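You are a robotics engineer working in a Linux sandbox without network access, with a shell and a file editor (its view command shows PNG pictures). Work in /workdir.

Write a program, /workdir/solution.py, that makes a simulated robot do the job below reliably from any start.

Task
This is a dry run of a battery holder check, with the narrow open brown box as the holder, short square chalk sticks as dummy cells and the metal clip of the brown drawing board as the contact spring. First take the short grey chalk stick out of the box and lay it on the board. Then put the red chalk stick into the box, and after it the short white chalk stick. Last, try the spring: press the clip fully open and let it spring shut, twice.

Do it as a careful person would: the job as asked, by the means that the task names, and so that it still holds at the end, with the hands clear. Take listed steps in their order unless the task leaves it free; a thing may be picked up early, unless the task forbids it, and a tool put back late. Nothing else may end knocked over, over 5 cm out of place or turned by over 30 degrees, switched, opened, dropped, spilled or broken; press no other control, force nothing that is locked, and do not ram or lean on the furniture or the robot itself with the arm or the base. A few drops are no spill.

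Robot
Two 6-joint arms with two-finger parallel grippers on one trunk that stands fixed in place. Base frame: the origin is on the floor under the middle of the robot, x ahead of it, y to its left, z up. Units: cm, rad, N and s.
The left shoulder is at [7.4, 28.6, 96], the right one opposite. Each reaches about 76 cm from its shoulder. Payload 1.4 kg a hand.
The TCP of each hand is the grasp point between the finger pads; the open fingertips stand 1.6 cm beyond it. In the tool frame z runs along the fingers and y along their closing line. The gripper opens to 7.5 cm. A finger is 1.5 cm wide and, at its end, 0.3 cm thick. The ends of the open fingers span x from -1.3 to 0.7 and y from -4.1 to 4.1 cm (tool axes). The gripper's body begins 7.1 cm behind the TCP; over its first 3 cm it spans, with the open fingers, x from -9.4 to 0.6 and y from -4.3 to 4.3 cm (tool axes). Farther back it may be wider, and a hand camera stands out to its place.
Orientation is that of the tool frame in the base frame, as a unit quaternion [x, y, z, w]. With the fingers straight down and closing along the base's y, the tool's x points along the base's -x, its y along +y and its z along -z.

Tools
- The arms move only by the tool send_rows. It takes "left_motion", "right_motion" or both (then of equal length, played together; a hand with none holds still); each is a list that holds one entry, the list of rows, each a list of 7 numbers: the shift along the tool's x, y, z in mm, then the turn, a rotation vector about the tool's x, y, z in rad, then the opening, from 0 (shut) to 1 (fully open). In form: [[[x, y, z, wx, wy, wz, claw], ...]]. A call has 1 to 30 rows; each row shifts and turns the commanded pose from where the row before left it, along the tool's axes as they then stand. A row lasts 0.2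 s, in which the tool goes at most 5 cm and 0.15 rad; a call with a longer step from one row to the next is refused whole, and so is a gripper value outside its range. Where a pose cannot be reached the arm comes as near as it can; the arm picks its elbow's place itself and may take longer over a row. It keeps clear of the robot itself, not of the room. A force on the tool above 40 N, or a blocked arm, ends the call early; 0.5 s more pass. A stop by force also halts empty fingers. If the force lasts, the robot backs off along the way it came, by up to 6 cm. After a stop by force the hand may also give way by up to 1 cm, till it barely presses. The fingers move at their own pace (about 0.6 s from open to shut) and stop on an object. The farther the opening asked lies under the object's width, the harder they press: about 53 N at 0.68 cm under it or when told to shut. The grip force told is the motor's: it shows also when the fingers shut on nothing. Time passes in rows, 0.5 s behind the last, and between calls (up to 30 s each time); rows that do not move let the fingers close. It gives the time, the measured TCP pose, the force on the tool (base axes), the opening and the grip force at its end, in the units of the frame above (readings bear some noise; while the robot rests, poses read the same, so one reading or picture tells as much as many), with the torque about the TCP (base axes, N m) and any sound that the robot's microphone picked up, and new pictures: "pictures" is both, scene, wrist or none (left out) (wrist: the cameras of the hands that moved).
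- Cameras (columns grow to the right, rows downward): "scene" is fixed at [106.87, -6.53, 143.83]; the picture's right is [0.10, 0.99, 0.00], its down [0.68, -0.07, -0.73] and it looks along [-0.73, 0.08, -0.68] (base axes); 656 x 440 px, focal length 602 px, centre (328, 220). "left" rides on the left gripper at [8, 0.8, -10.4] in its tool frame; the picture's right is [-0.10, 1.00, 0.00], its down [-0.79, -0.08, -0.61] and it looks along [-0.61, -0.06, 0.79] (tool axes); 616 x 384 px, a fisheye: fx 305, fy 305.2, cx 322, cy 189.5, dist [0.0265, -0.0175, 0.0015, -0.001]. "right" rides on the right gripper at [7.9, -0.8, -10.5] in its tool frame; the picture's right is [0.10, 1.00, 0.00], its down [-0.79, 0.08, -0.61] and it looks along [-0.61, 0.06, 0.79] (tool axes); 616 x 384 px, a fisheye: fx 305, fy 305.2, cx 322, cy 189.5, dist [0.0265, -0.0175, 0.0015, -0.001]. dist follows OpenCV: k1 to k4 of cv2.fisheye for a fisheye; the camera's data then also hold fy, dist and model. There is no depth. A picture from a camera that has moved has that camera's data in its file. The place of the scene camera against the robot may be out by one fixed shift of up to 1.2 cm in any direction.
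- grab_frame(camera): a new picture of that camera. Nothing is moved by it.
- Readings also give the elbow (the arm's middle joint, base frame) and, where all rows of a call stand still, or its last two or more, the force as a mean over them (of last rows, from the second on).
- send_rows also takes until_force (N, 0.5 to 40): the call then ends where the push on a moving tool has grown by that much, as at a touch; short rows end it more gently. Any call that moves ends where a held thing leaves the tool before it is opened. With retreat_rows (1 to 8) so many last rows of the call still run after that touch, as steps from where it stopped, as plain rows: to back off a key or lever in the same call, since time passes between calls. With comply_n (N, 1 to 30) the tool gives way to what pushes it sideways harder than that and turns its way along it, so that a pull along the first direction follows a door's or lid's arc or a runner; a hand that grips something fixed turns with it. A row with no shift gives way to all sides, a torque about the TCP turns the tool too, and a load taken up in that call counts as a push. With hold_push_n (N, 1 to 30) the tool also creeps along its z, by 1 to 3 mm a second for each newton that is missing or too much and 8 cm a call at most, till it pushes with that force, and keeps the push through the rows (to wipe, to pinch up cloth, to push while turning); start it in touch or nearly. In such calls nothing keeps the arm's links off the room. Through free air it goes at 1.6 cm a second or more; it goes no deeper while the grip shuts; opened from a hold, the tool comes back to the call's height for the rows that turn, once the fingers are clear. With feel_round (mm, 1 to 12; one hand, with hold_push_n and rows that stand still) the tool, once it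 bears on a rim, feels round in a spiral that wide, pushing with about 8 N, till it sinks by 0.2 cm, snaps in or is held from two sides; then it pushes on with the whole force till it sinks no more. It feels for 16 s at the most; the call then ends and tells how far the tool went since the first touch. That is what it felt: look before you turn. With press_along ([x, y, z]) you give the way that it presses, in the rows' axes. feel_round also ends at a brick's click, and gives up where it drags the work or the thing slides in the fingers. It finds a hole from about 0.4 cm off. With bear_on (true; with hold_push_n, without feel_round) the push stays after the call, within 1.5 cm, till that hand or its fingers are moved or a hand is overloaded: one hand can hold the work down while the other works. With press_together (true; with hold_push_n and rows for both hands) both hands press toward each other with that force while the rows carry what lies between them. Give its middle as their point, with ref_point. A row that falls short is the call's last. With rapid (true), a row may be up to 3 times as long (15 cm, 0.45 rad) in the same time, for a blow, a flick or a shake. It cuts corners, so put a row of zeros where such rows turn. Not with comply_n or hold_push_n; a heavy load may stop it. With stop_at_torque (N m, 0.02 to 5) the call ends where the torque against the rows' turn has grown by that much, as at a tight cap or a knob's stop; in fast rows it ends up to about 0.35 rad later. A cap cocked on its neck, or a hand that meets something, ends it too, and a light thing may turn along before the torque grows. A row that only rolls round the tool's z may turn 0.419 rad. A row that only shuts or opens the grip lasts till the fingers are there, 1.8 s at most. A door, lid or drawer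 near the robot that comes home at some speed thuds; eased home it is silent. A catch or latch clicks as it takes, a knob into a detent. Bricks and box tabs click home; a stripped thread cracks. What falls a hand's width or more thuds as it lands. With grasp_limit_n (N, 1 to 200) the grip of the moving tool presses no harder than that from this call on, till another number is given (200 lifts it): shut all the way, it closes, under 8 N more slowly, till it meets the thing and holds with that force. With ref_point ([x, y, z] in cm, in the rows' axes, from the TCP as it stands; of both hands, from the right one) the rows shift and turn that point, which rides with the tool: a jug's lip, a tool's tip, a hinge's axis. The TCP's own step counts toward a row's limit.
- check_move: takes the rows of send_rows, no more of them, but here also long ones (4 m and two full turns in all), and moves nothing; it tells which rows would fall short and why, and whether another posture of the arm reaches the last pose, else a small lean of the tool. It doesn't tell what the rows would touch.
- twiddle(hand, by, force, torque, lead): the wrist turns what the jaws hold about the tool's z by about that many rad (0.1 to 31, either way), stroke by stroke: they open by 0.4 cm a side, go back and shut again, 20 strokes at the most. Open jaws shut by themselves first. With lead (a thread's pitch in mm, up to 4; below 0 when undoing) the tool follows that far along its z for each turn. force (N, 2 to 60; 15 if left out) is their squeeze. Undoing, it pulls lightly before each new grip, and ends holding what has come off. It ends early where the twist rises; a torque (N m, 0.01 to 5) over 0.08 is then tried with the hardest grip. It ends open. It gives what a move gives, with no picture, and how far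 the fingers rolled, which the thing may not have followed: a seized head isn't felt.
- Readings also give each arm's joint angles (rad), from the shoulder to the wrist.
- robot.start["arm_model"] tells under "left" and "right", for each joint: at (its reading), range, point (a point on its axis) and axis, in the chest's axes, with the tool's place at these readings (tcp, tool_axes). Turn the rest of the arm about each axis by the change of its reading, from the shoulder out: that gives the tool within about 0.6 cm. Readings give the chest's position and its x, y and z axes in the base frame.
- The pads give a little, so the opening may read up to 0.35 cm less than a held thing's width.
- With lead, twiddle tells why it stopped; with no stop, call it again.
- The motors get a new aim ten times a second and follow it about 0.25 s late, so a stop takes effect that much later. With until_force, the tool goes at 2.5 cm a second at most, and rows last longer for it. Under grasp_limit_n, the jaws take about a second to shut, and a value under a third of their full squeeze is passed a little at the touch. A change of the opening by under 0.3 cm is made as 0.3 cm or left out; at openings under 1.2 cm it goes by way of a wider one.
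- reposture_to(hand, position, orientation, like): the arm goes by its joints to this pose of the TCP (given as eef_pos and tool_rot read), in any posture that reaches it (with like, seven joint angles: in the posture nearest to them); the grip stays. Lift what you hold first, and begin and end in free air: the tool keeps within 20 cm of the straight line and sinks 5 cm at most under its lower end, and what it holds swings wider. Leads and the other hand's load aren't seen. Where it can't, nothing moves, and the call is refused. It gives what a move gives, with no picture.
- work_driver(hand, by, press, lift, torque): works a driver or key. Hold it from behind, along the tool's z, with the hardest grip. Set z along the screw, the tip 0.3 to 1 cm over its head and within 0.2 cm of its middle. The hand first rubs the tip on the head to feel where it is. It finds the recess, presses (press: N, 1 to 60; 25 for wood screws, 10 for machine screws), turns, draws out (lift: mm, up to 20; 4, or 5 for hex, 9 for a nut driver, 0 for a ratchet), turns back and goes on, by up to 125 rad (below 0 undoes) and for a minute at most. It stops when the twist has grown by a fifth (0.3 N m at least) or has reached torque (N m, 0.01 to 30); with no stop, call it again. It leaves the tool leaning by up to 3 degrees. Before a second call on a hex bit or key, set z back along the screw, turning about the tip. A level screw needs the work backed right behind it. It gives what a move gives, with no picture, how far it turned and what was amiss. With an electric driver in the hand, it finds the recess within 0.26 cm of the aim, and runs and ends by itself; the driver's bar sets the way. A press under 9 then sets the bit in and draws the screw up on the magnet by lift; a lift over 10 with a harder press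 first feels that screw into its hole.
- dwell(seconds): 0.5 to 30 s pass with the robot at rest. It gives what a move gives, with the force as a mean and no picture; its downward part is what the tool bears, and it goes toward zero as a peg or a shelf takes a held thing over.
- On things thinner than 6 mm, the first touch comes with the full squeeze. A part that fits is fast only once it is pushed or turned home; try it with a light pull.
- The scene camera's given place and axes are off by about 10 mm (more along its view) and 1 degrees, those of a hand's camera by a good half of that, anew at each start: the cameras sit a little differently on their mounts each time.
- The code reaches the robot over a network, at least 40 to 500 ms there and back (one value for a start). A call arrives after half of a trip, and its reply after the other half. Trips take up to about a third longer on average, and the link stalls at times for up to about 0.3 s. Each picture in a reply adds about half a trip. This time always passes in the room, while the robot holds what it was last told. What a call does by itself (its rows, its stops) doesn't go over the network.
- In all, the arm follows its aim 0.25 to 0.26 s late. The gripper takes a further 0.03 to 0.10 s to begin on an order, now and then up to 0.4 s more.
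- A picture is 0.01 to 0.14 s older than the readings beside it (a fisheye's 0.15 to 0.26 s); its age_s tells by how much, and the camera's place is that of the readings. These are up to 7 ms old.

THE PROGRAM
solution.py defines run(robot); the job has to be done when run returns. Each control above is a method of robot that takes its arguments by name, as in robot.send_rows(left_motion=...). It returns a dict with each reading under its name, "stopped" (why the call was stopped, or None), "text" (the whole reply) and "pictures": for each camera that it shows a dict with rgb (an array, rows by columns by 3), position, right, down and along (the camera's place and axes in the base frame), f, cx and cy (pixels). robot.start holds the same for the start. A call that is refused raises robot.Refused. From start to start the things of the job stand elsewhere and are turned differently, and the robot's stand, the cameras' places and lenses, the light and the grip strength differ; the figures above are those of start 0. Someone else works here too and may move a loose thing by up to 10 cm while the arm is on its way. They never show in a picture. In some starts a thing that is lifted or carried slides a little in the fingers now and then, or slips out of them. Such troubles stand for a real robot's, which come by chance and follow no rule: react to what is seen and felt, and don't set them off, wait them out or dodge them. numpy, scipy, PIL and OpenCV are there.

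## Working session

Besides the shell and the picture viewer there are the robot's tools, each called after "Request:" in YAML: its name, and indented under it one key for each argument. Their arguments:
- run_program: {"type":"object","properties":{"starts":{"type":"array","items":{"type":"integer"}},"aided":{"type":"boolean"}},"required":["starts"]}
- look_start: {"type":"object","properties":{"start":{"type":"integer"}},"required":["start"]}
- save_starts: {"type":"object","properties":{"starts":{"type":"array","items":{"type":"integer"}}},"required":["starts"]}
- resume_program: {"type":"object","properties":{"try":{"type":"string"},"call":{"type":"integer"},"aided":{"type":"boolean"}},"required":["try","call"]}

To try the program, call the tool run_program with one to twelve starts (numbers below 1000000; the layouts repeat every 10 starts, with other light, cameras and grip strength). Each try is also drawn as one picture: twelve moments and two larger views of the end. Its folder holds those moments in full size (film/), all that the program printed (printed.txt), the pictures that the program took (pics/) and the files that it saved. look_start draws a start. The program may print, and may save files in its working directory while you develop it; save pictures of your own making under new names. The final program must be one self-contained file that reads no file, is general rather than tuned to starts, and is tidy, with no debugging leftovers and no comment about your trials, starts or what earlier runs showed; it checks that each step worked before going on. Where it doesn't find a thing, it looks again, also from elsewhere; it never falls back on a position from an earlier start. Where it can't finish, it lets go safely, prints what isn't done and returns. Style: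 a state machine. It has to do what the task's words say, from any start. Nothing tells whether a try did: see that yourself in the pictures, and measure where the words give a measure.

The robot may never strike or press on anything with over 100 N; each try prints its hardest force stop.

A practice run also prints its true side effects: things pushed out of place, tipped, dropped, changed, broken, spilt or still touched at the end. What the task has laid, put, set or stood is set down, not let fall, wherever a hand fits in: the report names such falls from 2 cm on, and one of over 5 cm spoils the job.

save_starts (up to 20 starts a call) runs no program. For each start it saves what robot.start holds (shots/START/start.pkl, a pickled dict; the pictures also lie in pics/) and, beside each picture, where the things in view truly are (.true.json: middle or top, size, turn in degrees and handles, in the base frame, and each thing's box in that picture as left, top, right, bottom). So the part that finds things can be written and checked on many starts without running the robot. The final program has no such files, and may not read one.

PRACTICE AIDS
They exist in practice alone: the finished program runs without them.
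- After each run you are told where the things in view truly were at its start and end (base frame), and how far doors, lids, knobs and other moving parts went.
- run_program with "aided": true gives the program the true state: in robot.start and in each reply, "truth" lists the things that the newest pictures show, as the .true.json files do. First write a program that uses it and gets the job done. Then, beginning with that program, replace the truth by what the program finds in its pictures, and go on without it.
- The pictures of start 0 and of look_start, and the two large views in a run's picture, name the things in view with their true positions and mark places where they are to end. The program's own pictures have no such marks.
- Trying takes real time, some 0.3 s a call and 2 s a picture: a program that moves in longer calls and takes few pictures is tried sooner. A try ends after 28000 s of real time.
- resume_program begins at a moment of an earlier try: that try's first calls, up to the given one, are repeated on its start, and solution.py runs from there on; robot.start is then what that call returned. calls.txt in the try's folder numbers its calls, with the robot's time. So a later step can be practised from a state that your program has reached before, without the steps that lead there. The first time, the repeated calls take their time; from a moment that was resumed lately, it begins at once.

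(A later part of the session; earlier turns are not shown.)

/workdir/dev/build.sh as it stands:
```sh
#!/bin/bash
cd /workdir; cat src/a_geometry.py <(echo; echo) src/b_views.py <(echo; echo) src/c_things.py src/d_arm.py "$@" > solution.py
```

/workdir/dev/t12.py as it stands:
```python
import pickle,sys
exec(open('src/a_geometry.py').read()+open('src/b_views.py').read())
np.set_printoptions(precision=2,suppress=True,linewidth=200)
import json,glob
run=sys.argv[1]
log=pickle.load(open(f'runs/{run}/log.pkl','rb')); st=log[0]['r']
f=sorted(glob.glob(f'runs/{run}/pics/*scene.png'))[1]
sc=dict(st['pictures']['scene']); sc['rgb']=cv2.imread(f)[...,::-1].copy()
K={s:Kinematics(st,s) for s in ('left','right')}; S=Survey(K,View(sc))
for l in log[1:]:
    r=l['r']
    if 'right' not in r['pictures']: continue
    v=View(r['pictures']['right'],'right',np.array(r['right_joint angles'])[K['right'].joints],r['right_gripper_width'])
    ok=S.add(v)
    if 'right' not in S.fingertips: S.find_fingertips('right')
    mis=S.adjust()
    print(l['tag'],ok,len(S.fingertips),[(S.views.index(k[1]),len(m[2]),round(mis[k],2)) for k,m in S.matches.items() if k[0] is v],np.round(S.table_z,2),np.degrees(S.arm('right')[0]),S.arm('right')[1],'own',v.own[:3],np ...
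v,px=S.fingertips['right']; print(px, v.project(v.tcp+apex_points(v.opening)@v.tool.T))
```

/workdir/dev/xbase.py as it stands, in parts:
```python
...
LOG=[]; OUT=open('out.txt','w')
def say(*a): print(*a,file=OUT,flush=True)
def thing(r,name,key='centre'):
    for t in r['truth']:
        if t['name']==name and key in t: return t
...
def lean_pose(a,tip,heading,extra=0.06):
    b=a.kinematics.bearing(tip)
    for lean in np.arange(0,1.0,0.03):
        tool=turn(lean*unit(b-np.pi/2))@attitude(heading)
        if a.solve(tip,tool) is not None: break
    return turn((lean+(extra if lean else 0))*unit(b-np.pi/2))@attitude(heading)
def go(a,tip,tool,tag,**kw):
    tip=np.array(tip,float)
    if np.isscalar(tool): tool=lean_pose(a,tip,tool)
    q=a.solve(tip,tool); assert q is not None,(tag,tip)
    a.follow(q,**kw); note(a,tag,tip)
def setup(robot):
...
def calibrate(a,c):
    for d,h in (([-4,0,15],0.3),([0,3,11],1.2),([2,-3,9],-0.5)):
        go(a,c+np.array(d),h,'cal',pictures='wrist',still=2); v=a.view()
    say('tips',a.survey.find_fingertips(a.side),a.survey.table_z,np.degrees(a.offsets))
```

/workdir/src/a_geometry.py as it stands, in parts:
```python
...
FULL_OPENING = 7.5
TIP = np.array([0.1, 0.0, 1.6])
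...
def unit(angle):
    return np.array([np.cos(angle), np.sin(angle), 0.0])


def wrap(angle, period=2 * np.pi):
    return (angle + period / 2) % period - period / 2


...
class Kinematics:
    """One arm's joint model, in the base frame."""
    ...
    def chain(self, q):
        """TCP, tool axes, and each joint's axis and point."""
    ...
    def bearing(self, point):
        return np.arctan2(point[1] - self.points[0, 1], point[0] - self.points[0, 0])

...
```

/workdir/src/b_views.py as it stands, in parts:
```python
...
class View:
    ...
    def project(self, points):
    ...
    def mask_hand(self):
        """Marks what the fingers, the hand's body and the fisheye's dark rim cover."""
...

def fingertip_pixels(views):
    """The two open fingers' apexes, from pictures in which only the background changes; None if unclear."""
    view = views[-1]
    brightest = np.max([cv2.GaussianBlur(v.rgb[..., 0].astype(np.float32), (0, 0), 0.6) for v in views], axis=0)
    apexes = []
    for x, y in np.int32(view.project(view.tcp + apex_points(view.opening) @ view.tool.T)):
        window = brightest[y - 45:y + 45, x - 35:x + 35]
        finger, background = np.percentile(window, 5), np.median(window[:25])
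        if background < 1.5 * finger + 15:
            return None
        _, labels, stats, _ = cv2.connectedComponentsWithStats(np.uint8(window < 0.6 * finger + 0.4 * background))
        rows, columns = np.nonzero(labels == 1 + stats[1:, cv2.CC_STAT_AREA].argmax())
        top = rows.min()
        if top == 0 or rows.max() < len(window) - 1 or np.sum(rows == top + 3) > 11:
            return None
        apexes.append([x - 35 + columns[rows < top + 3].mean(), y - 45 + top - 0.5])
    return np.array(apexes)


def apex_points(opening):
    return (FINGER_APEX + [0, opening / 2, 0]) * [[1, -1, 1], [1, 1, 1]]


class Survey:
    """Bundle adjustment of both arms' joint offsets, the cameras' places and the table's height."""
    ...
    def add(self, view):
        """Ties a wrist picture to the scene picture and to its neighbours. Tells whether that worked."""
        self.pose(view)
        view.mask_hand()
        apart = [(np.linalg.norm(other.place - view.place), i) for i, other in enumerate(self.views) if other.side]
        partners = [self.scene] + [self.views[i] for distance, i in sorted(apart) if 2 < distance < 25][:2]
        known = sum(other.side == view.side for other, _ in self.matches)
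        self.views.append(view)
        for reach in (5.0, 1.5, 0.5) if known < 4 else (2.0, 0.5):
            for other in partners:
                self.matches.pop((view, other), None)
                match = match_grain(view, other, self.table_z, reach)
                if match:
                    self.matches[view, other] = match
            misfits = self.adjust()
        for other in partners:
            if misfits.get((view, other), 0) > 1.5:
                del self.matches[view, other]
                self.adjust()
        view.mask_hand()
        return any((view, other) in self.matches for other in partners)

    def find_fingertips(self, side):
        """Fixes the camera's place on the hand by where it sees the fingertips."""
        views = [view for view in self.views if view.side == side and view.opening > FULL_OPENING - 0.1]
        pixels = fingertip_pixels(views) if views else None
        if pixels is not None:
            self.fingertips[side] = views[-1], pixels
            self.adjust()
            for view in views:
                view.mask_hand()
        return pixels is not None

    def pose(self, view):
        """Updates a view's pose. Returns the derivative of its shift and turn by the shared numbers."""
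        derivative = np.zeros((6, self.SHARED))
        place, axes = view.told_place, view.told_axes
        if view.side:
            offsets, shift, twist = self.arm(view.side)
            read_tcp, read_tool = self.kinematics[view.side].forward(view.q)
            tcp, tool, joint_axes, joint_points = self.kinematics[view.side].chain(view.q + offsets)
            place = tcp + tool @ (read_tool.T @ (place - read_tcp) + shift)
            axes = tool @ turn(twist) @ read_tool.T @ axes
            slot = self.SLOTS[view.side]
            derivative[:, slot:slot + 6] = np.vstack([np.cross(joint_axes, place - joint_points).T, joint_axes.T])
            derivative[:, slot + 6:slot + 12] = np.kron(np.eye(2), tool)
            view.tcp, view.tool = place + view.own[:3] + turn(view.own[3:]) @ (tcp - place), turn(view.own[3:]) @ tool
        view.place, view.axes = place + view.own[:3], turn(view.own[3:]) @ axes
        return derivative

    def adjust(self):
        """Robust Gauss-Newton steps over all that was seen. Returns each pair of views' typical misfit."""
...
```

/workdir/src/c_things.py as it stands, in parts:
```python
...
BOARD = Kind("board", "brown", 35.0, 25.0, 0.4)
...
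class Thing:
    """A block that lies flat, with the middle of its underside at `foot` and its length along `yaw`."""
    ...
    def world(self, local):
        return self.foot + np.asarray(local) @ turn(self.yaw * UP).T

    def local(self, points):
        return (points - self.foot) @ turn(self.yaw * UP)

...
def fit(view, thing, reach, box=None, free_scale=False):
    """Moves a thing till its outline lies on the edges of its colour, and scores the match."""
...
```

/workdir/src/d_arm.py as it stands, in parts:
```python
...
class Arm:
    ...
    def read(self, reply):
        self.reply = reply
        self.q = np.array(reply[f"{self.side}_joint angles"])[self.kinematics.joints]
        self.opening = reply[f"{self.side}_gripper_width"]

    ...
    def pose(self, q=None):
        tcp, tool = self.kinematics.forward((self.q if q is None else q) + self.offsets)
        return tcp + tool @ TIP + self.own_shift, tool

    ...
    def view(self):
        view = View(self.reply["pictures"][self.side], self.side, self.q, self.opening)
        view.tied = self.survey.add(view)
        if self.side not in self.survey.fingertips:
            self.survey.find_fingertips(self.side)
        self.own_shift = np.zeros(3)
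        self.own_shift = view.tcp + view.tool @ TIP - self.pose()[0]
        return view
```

View /workdir/tmp/a.png

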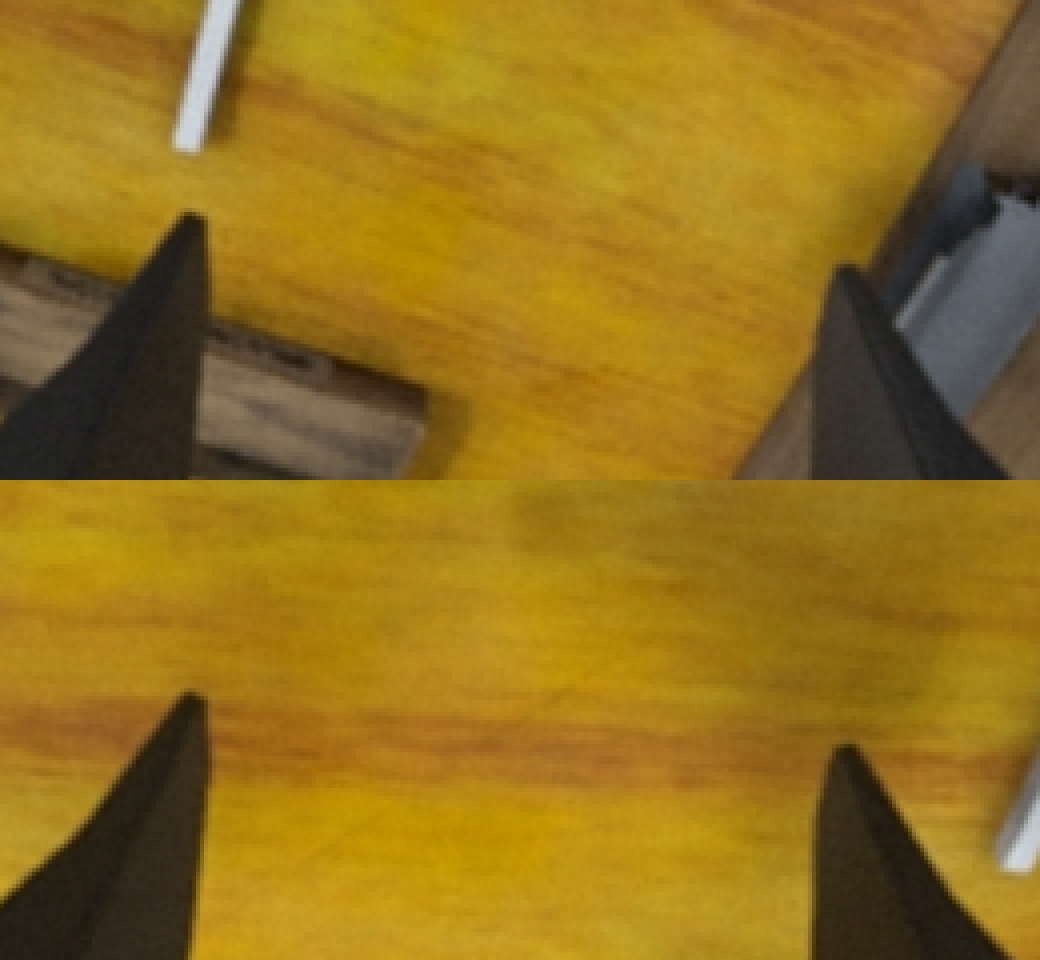

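```bash
cd /workdir; python - <<'E'
s=open('src/b_views.py').read()
a=s.index('def fingertip_pixels'); b=s.index('def apex_points')
s=s[:a]+'''def fingertip_pixels(views):
    """The two open fingers' apexes, from pictures in which only the background changes; None if unclear."""
    view = views[-1]
    brightest = np.max([cv2.GaussianBlur(v.rgb[..., 0].astype(np.float32), (0, 0), 0.6) for v in views], axis=0)
    expected, apexes = view.project(view.tcp + apex_points(view.opening) @ view.tool.T), []
    for x, y in np.int32(expected):
        window = brightest[y - 50:y + 50, x - 50:x + 50]
        finger, background = np.percentile(window, 3), np.median(window[:25])
        _, labels, stats, _ = cv2.connectedComponentsWithStats(np.uint8(window < 0.6 * finger + 0.4 * background))
        if background < 1.5 * finger + 15 or len(stats) < 2:
            return None
        rows, columns = np.nonzero(labels == 1 + stats[1:, cv2.CC_STAT_AREA].argmax())
        top = rows.min()
        column = columns[rows < top + 3].mean()
        pointed = np.sum(rows == top + 3) < 12 and 7 < np.sum(rows == top + 12) < 20
        if top == 0 or abs(column - 50) > 36 or not pointed:
            return None
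        apexes.append([x - 50 + column, y - 50 + top - 0.5])
    span, expected_span = complex(*np.diff(apexes, axis=0)[0]), complex(*np.diff(expected, axis=0)[0])
    size, tilt = abs(span / expected_span), np.angle(span / expected_span)
    return np.array(apexes) if abs(size - 1) < 0.15 and abs(tilt) < 0.05 else None


'''+s[b:]
s=s.replace('''        view.mask_hand()
        return any((view, other) in self.matches for other in partners)
''','''        self.find_fingertips(view.side)
        view.mask_hand()
        return any((view, other) in self.matches for other in partners)
''')
a=s.index('    def find_fingertips'); b=s.index('    def pose(self, view)')
s=s[:a]+'''    def find_fingertips(self, side):
        """Fixes the camera's place on the hand by where it sees the fingertips."""
        views = [view for view in self.views if view.side == side and view.opening > FULL_OPENING - 0.1]
        if views[-1:] == self.views[-1:] and (len(views) < 6 or side not in self.fingertips):
            pixels = fingertip_pixels(views)
            if pixels is not None:
                self.fingertips[side] = views[-1], pixels
                self.adjust()

'''+s[b:]
open('src/b_views.py','w').write(s)
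s=open('src/d_arm.py').read()
s=s.replace('''        if self.side not in self.survey.fingertips:
            self.survey.find_fingertips(self.side)
''','')
open('src/d_arm.py','w').write(s)
s=open('dev/t12.py').read().replace("    if 'right' not in S.fingertips: S.find_fingertips('right')\n","").replace("round(mis[k],2)","float(round(mis[k],2))").replace(", r['pictures']['right']['age_s']",",'tip z %.2f'%((v.tcp+v.tool@TIP)[2]-S.table_z)")
open('dev/t12.py','w').write(s)
s=open('dev/xbase.py').read().replace("a.survey.find_fingertips(a.side)","a.side in a.survey.fingertips")
open('dev/xbase.py','w').write(s)
E
python dev/t12.py 004_start0; python dev/t12.py 005_start0;  python - <<'E'
import cv2,numpy as np
def c(i,y,x,h=110,w=200,s=4): return cv2.resize((255*(cv2.imread(f'/workdir/runs/005_start0/pics/{i:03d}_right.png')[y:y+h,x:x+w]/255.)**0.7).astype(np.uint8),None,fx=s,fy=s,interpolation=cv2.INTER_CUBIC)
cv2.imwrite('/workdir/tmp/a.png',np.vstack([np.hstack([c(32,0,270,130),c(33,0,260,130)]),np.hstack([c(36,140,260,130),c(38,50,280,130)]),np.hstack([c(39,35,275,130),c(42,0,220,130)])]))
E
```

```text
cal True 0 [(0, 153, 0.37)] 76.05 [-0.12  0.37  0.12  0.14  0.07 -1.  ] [-0.18 -0.12 -0.01] own [ 0. -0.  0.] [-0.    0.01  0.  ] scene [-0.98  0.26 -0.06] [-0.04  0.05 -0.55] tip z 14.57
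cal True 0 [(0, 55, 0.36), (1, 52, 0.32)] 76.46 [-0.52  0.3  -0.17 -0.25  0.13 -1.56] [ 0.17  0.14 -0.09] own [ 0.   -0.01 -0.02] [-0.08 -0.08 -0.02] scene [-1.9   0.28 -0.4 ] [-0.04  0.07 -0.28] tip z 10.37
cal True 0 [(0, 122, 0.34), (2, 45, 0.39), (1, 104, 0.44)] 76.33 [-0.06  0.09  0.56 -0.8  -0.02 -0.83] [ 0.42  0.04 -0.24] own [-0.02  0.04  0.08] [-0.02 -0.03  0.19] scene [-2.05  0.02 -0.34] [-0.05  0.03 -0.71] tip z 8.21
hover True 1 [(0, 129, 0.36), (2, 34, 0.41), (1, 130, 0.37)] 76.13 [ 0.27 -0.92  1.28 -0.39  0.02 -0.85] [0.31 0.03 0.28] own [0.   0.08 0.05] [ 0.07 -0.05  0.18] scene [-1.79  0.05 -0.03] [-0.04  0.04 -0.83] tip z 6.26
down True 1 [(0, 110, 0.31), (4, 111, 0.32), (2, 25, 0.46)] 75.97 [ 0.3  -0.79  1.3  -0.55  0.03 -0.71] [0.32 0.03 0.28] own [ 0.03 -0.02  0.07] [ 0.08 -0.08 -0.05] scene [-1.66  0.01 -0.08] [-0.04  0.04 -0.93] tip z 0.17
down True 1 [(0, 111, 0.31), (4, 114, 0.3), (2, 26, 0.34)] 75.77 [ 0.36 -0.68  1.37 -0.74  0.05 -0.62] [0.32 0.03 0.29] own [ 0.04 -0.01  0.14] [ 0.02 -0.16  0.05] scene [-1.47  0.04 -0.11] [-0.04  0.04 -0.99] tip z 0.20
[[237.17 163.5 ]
 [401.8  175.5 ]] [[237.4  163.33]
 [401.37 175.88]]
cal True 0 [(0, 153, 0.38)] 76.05 [-0.12  0.39  0.12  0.09  0.11 -1.03] [-0.2  -0.12 -0.01] own [ 0. -0.  0.] [-0.    0.01  0.  ] scene [-1.03  0.24 -0.05] [ 0.01  0.03 -0.51] tip z 14.62
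cal True 0 [(0, 58, 0.48), (1, 54, 0.36)] 76.45 [-0.58  0.26 -0.14 -0.33  0.4  -1.68] [ 0.15  0.12 -0.13] own [ 0.   -0.02  0.01] [-0.1  -0.07 -0.04] scene [-1.78  0.29 -0.31] [-0.01  0.06 -0.19] tip z 9.46
cal True 0 [(0, 116, 0.35), (2, 44, 0.48), (1, 105, 0.47)] 76.33 [-0.04  0.38  0.53 -1.13  0.02 -0.73] [ 0.38 -0.04 -0.36] own [-0.03  0.03  0.02] [-0.    0.07  0.24] scene [-2.22 -0.13 -0.65] [-0.03  0.02 -0.81] tip z 9.93
hover True 1 [(0, 125, 0.33), (2, 26, 0.34), (1, 116, 0.42)] 76.51 [ 0.03 -1.19  1.01  0.16  0.03 -0.82] [0.31 0.05 0.19] own [0.02 0.09 0.04] [ 0.22  0.01 -0.12] scene [-1.77 -0.03  0.54] [-0.04 -0.   -0.8 ] tip z 4.91
clip True 1 [(0, 55, 0.36), (3, 68, 0.41), (2, 36, 0.47)] 76.33 [-0.08 -0.83  0.55  0.36 -0.04 -1.04] [0.37 0.04 0.21] own [-0.03 -0.1  -0.05] [-0.23  0.11  0.11] scene [-1.43  0.06  0.68] [-0.04 -0.   -0.7 ] tip z 8.33
clip True 1 [(0, 62, 0.31), (5, 65, 0.42), (3, 64, 0.46)] 76.24 [-0.17 -0.59  0.35  0.4  -0.05 -1.16] [0.39 0.04 0.21] own [-0.02 -0.08 -0.07] [-0.19  0.07  0.05] scene [-1.31  0.03  0.64] [-0.04 -0.   -0.71] tip z 5.88
clip True 1 [(0, 38, 0.32), (6, 49, 0.42), (5, 53, 0.33)] 76.05 [-0.15 -0.33  0.35  0.17 -0.07 -1.16] [0.4  0.05 0.2 ] own [-0.11  0.02 -0.02] [-0.19  0.07  0.24] scene [-1.22  0.01  0.48] [-0.04 -0.   -0.76] tip z 4.50
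clip True 1 [(0, 62, 0.36), (2, 31, 0.41), (3, 52, 0.31)] 76.09 [-0.17 -0.34  0.43  0.05 -0.06 -1.08] [0.4  0.06 0.17] own [ 0.01 -0.11 -0.13] [-0.26 -0.07 -0.14] scene [-1.25  0.01  0.45] [-0.04  0.01 -0.77] tip z 5.01
clip True 1 [(0, 21, 0.37), (8, 25, 0.29), (7, 26, 0.39)] 76.12 [-0.19 -0.36  0.44  0.12 -0.05 -1.02] [0.42 0.05 0.16] own [ 0.03 -0.1  -0.13] [-0.32  0.07  0.24] scene [-1.28 -0.01  0.48] [-0.05  0.01 -0.78] tip z 6.09
clip True 1 [(0, 16, 0.33), (9, 22, 0.32), (7, 21, 0.46)] 76.13 [-0.19 -0.36  0.47  0.1  -0.02 -0.97] [0.43 0.03 0.14] own [-0.01 -0.09 -0.09] [-0.43 -0.03  0.08] scene [-1.29  0.01  0.49] [-0.05  0.02 -0.77] tip z 4.58
clip True 1 [(0, 86, 0.4), (10, 22, 0.29), (9, 30, 0.3)] 76.18 [-0.18 -0.42  0.56 -0.01 -0.01 -0.94] [0.43 0.03 0.11] own [-0.03  0.06  0.02] [ 0.11 -0.21  0.09] scene [-1.34  0.01  0.48] [-0.07  0.02 -0.78] tip z 5.72
[[237.25 162.5 ]
 [401.07 175.5 ]] [[238.04 162.53]
 [399.67 175.96]]
```

View /workdir/tmp/a.png

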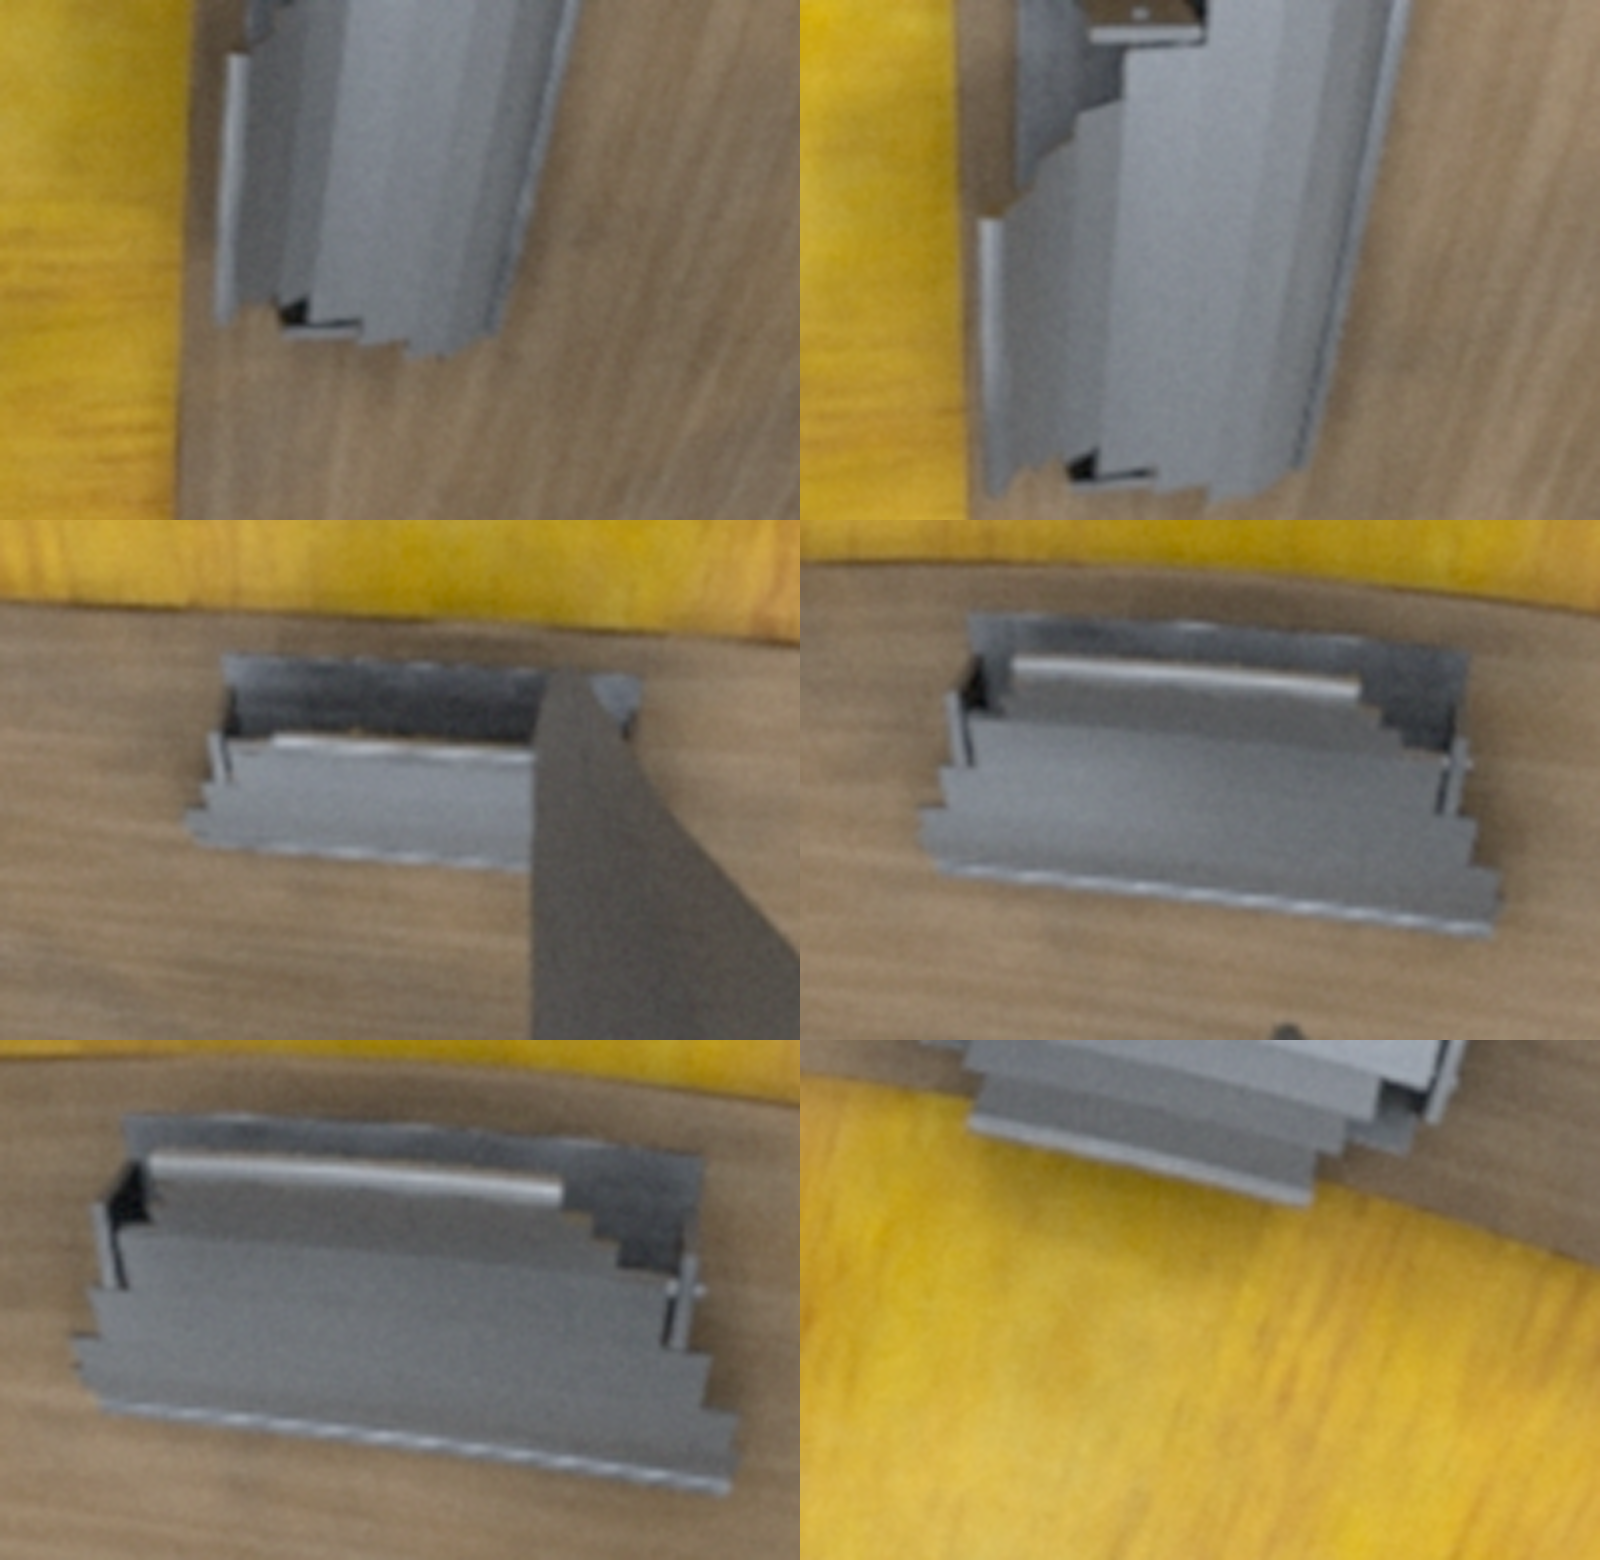

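```bash
cd /workdir; cat > dev/t13.py <<'E'
import sys; sys.argv=['', '005_start0']
import io,contextlib
with contextlib.redirect_stdout(io.StringIO()): exec(open('dev/t12.py').read())
exec(open('src/c_things.py').read())
from scipy.optimize import least_squares
V=dict(zip((32,33,35,36,38,39,42),S.views[5:]))
O={32:(270,0),33:(260,0),36:(260,140),38:(280,50),39:(275,35),42:(220,0)}
pts={'tail far':{33:(197,492),32:(225,322),38:(212,145),39:(150,123),42:(513,157),36:(270,218)},
'tail near':{33:(190,218),32:(237,54),38:(562,168),39:(563,151),42:(170,78)},
'jaw far':{33:(508,467),32:(498,333),38:(138,346),39:(102,365),36:(200,325)},
'jaw near':{38:(694,409),39:(731,447)},
'base far':{38:(168,93),39:(125,74),36:(222,134)},'base near':{38:(670,132),39:(704,119),36:(642,156)},
'cheek far':{33:(268,478),32:(283,328),38:(152,175),39:(98,165),36:(213,215),42:(632,78)},
'step1 far':{33:(355,490),32:(360,343),38:(140,248),39:(88,250),36:(203,265)},
'step2 far':{33:(408,502),32:(405,357),38:(118,290),39:(72,298),36:(186,290)},
}
b=Thing(BOARD,np.array([49.9,15.2,S.table_z]),np.radians(94))
for i in (36,38,39,32):
    t=fit(V[i],b,1.0); print(i,t.foot,np.degrees(t.yaw),t.score,t.seen)
b=fit(V[38],b,1.0)
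for n,o in pts.items():
    def res(X): return np.concatenate([V[i].project(X)-(np.array(O[i])+(np.array(p)+0.5)/4-0.5) for i,p in o.items()])
    s=least_squares(res,[51,0,78.]); print(n,s.x,b.local(s.x),np.abs(s.fun).max().round(1))
E
python dev/t13.py
```

```text
36 [49.82 15.14 76.18] 94.63558044739831 0.9998320957348965 0.3706896551724138
38 [49.84 15.06 76.18] 94.20763571072965 0.9892268950288946 0.6551724137931034
39 [49.79 15.07 76.18] 94.14324166047741 0.9866697002559922 0.6551724137931034
32 [49.75 15.09 76.18] 93.7530430924779 0.895095576409835 0.46551724137931033
tail far [53.15 -2.18 79.23] [-17.43  -2.04   3.05] 1.0
tail near [49.06 -2.5  79.31] [-17.46   2.06   3.13] 1.5
jaw far [55.24  3.38 76.7 ] [-12.04  -4.53   0.51] 1.5
jaw near [45.21  6.08 72.38] [-8.62  5.27 -3.8 ] 0.4
base far [54.49 -1.46 76.6 ] [-16.82  -3.43   0.42] 0.6
base near [47.51 -1.89 76.53] [-16.73   3.56   0.35] 0.6
cheek far [54.41 -0.81 77.81] [-16.16  -3.39   1.63] 1.2
step1 far [54.68  0.49 77.8 ] [-14.88  -3.76   1.62] 0.7
step2 far [55.11  1.42 77.63] [-13.99  -4.26   1.45] 0.6
```

```bash
cd /workdir; cat > dev/t14.py <<'E'
import pickle,sys
exec(open('src/a_geometry.py').read())
np.set_printoptions(precision=2,suppress=True,linewidth=200)
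X=[];Y=[]
for run in sys.argv[1:]:
    log=pickle.load(open(f'runs/{run}/log.pkl','rb')); st=log[0]['r']
    K={s:Kinematics(st,s) for s in ('left','right')}
    for l in log[2:]:
        if l['tag'] in ('park','until','still','up4','up6','push5','push15'): continue
        r=l['r']; s=l['side']; k=K[s]; q=np.array(r[s+'_joint angles'])[k.joints]
        at,R,ax,pt=k.chain(q)
        tau=np.cross(ax,at-pt)@np.array(r[s+'_force'])/100+ax@np.array(r[s+'_wrist_torque'])
        print(f"{l['tag']:7s}",np.degrees(l['aim']-q),-tau, np.array(r[s+'_wrist_torque'])); X.append(l['aim']-q);Y.append(-tau)
X=np.array(X);Y=np.array(Y)
for j in range(6):
    p=np.polyfit(X[:,j],Y[:,j],1); print(j,p,(Y[:,j]-np.polyval(p,X[:,j])).std())
E
python dev/t14.py 004_start0 005_start0
```

```text
repost  [-0.25  0.2   0.2  -0.02 -0.18 -0.07] [ 0.1   0.32  0.61  0.16 -0.11  0.04] [-0.02  0.    0.  ]
repost  [-0.01  0.29  0.05 -0.14  0.1  -0.08] [-0.13 -0.1  -0.8  -0.59  0.14 -0.06] [0.   0.   0.01]
cal     [ 0.17  1.   -0.93  0.28  0.41  0.47] [ 0.15 -0.91 -1.87 -1.74 -0.06  0.09] [0.03 0.   0.05]
cal     [ 0.26  0.41  0.36 -0.17  0.29 -0.46] [-0.16  0.94  0.88  0.43  0.02 -0.  ] [ 0.01  0.02 -0.05]
cal     [-0.11  0.41  0.12  0.24 -0.15  0.32] [-0.09  0.81  1.09  0.75  0.1  -0.07] [0.   0.06 0.04]
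hover   [ 0.01 -0.81  0.5  -0.37 -0.06 -0.05] [-0.35  0.1   1.28  1.09  0.19 -0.09] [ 0.03  0.04 -0.05]
down    [-0.01  0.67  0.49 -0.55 -0.4   0.25] [ 0.13  0.25  0.11 -0.09 -0.08  0.01] [-0.03  0.09 -0.01]
down    [-0.23  0.64  0.47 -0.44 -0.4   0.07] [ 0.17  0.45  0.23 -0.05 -0.05  0.  ] [ 0.02  0.05 -0.01]
down    [-0.    0.8  -0.1   0.15 -0.11  0.14] [-0.1   0.62 -0.01 -0.33  0.02 -0.01] [-0.03  0.05  0.  ]
down    [ 0.11  0.84 -0.35 -0.96  0.12 -0.46] [ 0.26 -0.16 -1.68 -1.35 -0.07  0.  ] [ 0.04 -0.05 -0.01]
down    [-0.    1.69  0.8  -2.1  -0.16 -0.24] [-0.13  2.47  1.23 -0.16  0.03 -0.01] [-0.03  0.1   0.  ]
down    [ 0.11  2.67  1.11 -3.45  0.04  0.04] [-0.09  3.97  1.41 -0.68  0.06  0.02] [0.03 0.04 0.04]
down    [ 0.05  3.98  1.34 -4.99  0.23 -0.14] [-0.34  4.93  1.45 -1.12  0.1  -0.06] [-0.05  0.07 -0.02]
down    [ 0.22  5.23  1.6  -6.38  0.23  0.13] [ 0.13  6.4   1.66 -1.61 -0.06  0.03] [-0.01  0.08  0.03]
repost  [-0.25  0.2   0.2  -0.02 -0.18 -0.07] [ 0.1   0.32  0.61  0.16 -0.11  0.04] [-0.02  0.    0.  ]
repost  [-0.01  0.18  0.17 -0.14  0.21 -0.02] [-0.13  0.11  0.15 -0.02  0.09 -0.05] [ 0.    0.03 -0.02]
cal     [ 0.17  0.6  -0.07 -0.29  0.41  0.47] [-0.34 -1.15 -1.85 -1.54  0.13  0.04] [ 0.04 -0.01  0.05]
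cal     [ 0.24  0.69  0.39 -0.3  -0.33 -0.31] [ 0.13  1.06  0.58 -0.02 -0.08 -0.02] [-0.03  0.04 -0.03]
cal     [-0.15 -1.11  0.56  0.08  0.11  0.34] [ 0.05  0.69  1.64  1.56  0.08 -0.19] [ 0.03 -0.01  0.04]
hover   [-0.03 -0.78  0.57 -0.65  0.22 -0.1 ] [-0.11  0.22  2.18  1.85  0.04 -0.1 ] [-0.02  0.09 -0.09]
down    [ 0.23  0.69 -0.41 -0.41  0.39  0.59] [ 0.21 -0.13 -0.49 -0.42 -0.05  0.03] [0.03 0.03 0.01]
down    [ 0.11  1.38  1.32 -2.08  0.16  0.42] [ 0.47  2.99  1.75  0.18 -0.13  0.06] [ 0.02 -0.02  0.02]
down    [ 0.    3.09  1.9  -4.42  0.03  0.42] [ 0.19  5.4   2.96  0.04 -0.08  0.04] [-0.06  0.15  0.03]
up      [ 0.23 -1.54  0.39 -0.54  0.27  0.31] [ 0.17 -0.76 -0.13  0.26 -0.06  0.03] [0.01 0.   0.01]
repost  [-0.06  0.88 -0.25  0.06 -0.16  0.01] [ 0.02 -0.48 -2.05 -1.73  0.02  0.04] [ 0.03 -0.02  0.03]
down    [ 0.    2.01  0.64 -1.58 -0.36  0.05] [ 0.11  3.35  1.83  0.06 -0.04  0.03] [-0.03  0.02  0.02]
repost  [ 0.06 -0.54 -0.5   0.42 -0.16  0.01] [ 0.37 -0.87 -0.62 -0.07 -0.14  0.07] [ 0.01 -0.11  0.03]
clip    [ 0.18  0.55 -0.06 -0.33  0.31  0.4 ] [-0.39 -1.18 -1.98 -1.72  0.14  0.19] [ 0.04 -0.02  0.07]
clip    [ 0.31  0.89  0.25 -0.2   0.48  0.37] [ 0.48  1.2   0.63  0.03 -0.05  0.03] [0.   0.07 0.03]
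clip    [ 0.02  0.68 -0.03 -0.28  0.17 -0.11] [-0.36 -0.35 -1.29 -1.29  0.17  0.03] [ 0.02  0.02 -0.04]
clip    [ 0.36 -0.73 -0.17  0.47  0.3  -0.05] [ 0.35  0.93  2.04  1.94 -0.1   0.28] [ 0.02  0.01 -0.01]
clip    [ 0.14  0.65  0.27 -0.52  0.3   0.27] [ 0.74  1.09  0.89  0.42 -0.22  0.17] [-0.01  0.1   0.07]
clip    [ 0.07 -0.93  0.02 -0.66  0.41  0.42] [-0.34 -0.37  0.25  0.49  0.13  0.12] [-0.02 -0.02  0.07]
clip    [-0.09  0.5  -0.64  0.85 -0.24  0.54] [-0.32  0.47  0.41  0.26  0.06  0.02] [-0.04 -0.09  0.05]
0 [22.8   0.01] 0.2659759192100655
1 [64.77  0.12] 1.0311570278281397
2 [86.82 -0.07] 0.8981060799650352
3 [9.85 0.01] 0.9195085620270289
4 [ 3.4 -0. ] 0.09924741820799875
5 [3.78 0.01] 0.08300658271759762
```

```bash
cd /workdir; cat > dev/x4.py <<'E'
def clipnow(r):
    t=thing(r,'drawing board clip'); return t and t['now']
def run(robot):
  try:
    S,a,R=setup(robot)
    c=thing(robot.start,'drawing board clip'); h=np.array(c['handles'][0])
    bt=thing(robot.start,'drawing board'); yaw=np.radians(bt['yaw']+90); foot=np.r_[bt['centre'][:2],76]
    if (h-foot)@unit(yaw)<0: yaw=wrap(yaw+np.pi)
    out=unit(yaw); cc=foot+19*out; b=a.kinematics.bearing(cc)
    for d,hd in (([-2,0,16],b),([4,0,12],b-np.sign(wrap(yaw-b))*0.6),([2,0,9],yaw)):
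        go(a,cc+np.array(d),hd,'cal',pictures='wrist',still=2); v=a.view(); say(v.tied,S.fingertips.keys(),S.table_z)
    B=fit(v,Thing(BOARD,np.r_[foot[:2],S.table_z],yaw),1.5); say('board',B,foot,yaw)
    P=B.world([17.2,0,3.25]); T=lean_pose(a,P+[0,0,3],B.yaw)
    go(a,P+[0,0,3],T,'hover',pictures='wrist',still=2,opening=0); v=a.view()
    B=fit(v,replace(B,foot=np.r_[B.foot[:2],S.table_z]),0.7); say('board',B)
    go(a,B.world([17.2,0,4.0]),T,'near',pictures='wrist',still=2,speed=5)
    for d in (0.5,1.0,1.5,2,2.5,3,3.5,4,5,6,7):
        got=3.25-B.local(a.pose()[0])[2]
        go(a,B.world([17.2+0.62*np.clip((got+0.3)/1.25,0,1),0,3.25-d]),T,'press',pictures='wrist',still=1,speed=3)
        say('   d',d,'local',B.local(a.pose()[0]),'now',clipnow(a.reply))
        if a.reply['stopped'] or (clipnow(a.reply) or 0)>31.5 and d>got+2.5: break
    go(a,B.world([17.2,0,7]),T,'release',pictures='wrist',still=1,speed=20); say(clipnow(a.reply),a.reply['text'].split('\n')[-3:])
  finally:
    pickle.dump(LOG,open('log.pkl','wb'))
E
dev/build.sh dev/xbase.py dev/x4.py
```

```text
(no output)
```

Request:
run_program:
  starts: [0,3]
  aided: true

```text
start 0: the program ran to its end; ended at 51 s after 21 calls; force stops 0; side effects: none; picture: runs/006_start0/film.png
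truly, at the start (base frame, cm): grey pastel stick middle [63.0, -19.0, 76.5], turned 0.0 degrees; drawing board top [49.8, 16.4, 76.4], turned -176.0 degrees; sanguine pastel stick middle [43.8, -15.2, 76.3], turned -47.0 degrees; willow box top [63.0, -19.0, 76.1], turned -90.0 degrees; white pastel stick middle [52.5, -20.3, 76.3], turned 3.0 degrees; drawing board clip middle [50.9, 1.0, 77.4], turned to -0.0 degrees (shut 0.0, open 32.0); drawing board middle [49.9, 15.2, 76.9], turned -176.0 degrees; willow charcoal box middle [63.0, -19.0, 76.9], turned -90.0 degrees
truly, at the end (base frame, cm): grey pastel stick middle [63.0, -19.0, 76.5], turned 0.0 degrees; drawing board top [49.8, 16.4, 76.4], turned -176.0 degrees; sanguine pastel stick middle [43.8, -15.2, 76.3], turned -47.0 degrees; willow box top [63.0, -19.0, 76.1], turned -90.0 degrees; white pastel stick middle [52.5, -20.3, 76.3], turned 3.0 degrees; drawing board clip middle [50.9, 1.0, 77.4], turned to -0.0 degrees (shut 0.0, open 32.0); drawing board middle [49.9, 15.2, 76.9], turned -176.0 degrees; willow charcoal box middle [63.0, -19.0, 76.9], turned -90.0 degrees; pot sketch middle [85.2, -15.1, 76.0], its own corners [[70.9, -3.9, 76.0], [69.9, -24.9, 76.0], [99.6, -26.2, 76.0], [100.5, -5.3, 76.0]], 100% lying open; finished leaf study middle [81.5, 19.5, 76.0], its own corners [[66.1, 29.2, 76.0], [67.2, 8.2, 76.0], [96.9, 9.8, 76.2], [95.8, 30.7, 76.0]], 100% lying open; medium charcoal pencil middle [84.2, -18.6, 76.4], turned 107.0 degrees; soft charcoal pencil middle [76.7, -32.5, 76.3], turned -170.0 degrees; paper blending stump middle [83.6, -27.9, 76.6], turned 17.0 degrees; medium charcoal pencil middle [80.0, -33.6, 76.3], turned -168.0 degrees
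truly, parts that move: drawing board clip turns from 0 (shut) to 32 (open) degrees: -0 at the start, -0 to 32 on the way, -0 at the end

start 3: the program ran to its end; ended at 42 s after 20 calls; force stops 0; side effects: none; picture: runs/006_start3/film.png
truly, at the start (base frame, cm): grey pastel stick middle [63.0, -14.0, 76.5], turned 0.0 degrees; drawing board top [52.4, 11.7, 76.4], turned -3.0 degrees; sanguine pastel stick middle [54.0, -11.9, 76.3], turned -170.0 degrees; willow box top [63.0, -14.0, 76.1], turned -90.0 degrees; white pastel stick middle [47.8, -10.0, 76.3], turned 104.0 degrees; drawing board clip middle [53.0, 27.1, 77.4], turned to -0.0 degrees (shut 0.0, open 32.0); drawing board middle [52.4, 12.9, 76.9], turned -3.0 degrees; sandpaper block middle [72.0, -52.0, 76.4], turned -70.0 degrees
truly, at the end (base frame, cm): grey pastel stick middle [63.0, -14.0, 76.5], turned 0.0 degrees; drawing board top [52.4, 11.7, 76.4], turned -3.0 degrees; sanguine pastel stick middle [54.0, -11.9, 76.3], turned -170.0 degrees; willow box top [63.0, -14.0, 76.1], turned -90.0 degrees; white pastel stick middle [47.8, -10.0, 76.3], turned 104.0 degrees; drawing board clip middle [53.0, 27.1, 77.4], turned to -0.0 degrees (shut 0.0, open 32.0); drawing board middle [52.4, 12.9, 76.9], turned -3.0 degrees; finished leaf study middle [81.5, 24.5, 76.0], its own corners [[66.1, 34.2, 76.0], [67.2, 13.2, 76.0], [96.9, 14.8, 76.2], [95.8, 35.7, 76.0]], 100% lying open; blank sheet middle [81.5, 48.0, 76.0], its own corners [[66.9, 58.9, 76.0], [66.4, 37.9, 76.0], [96.1, 37.1, 76.0], [96.6, 58.1, 76.2]], 100% lying open; ruler middle [82.0, 62.2, 76.1], turned 0.0 degrees
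truly, parts that move: drawing board clip turns from 0 (shut) to 32 (open) degrees: -0 at the start, -0 to 32 on the way, -0 at the end
```

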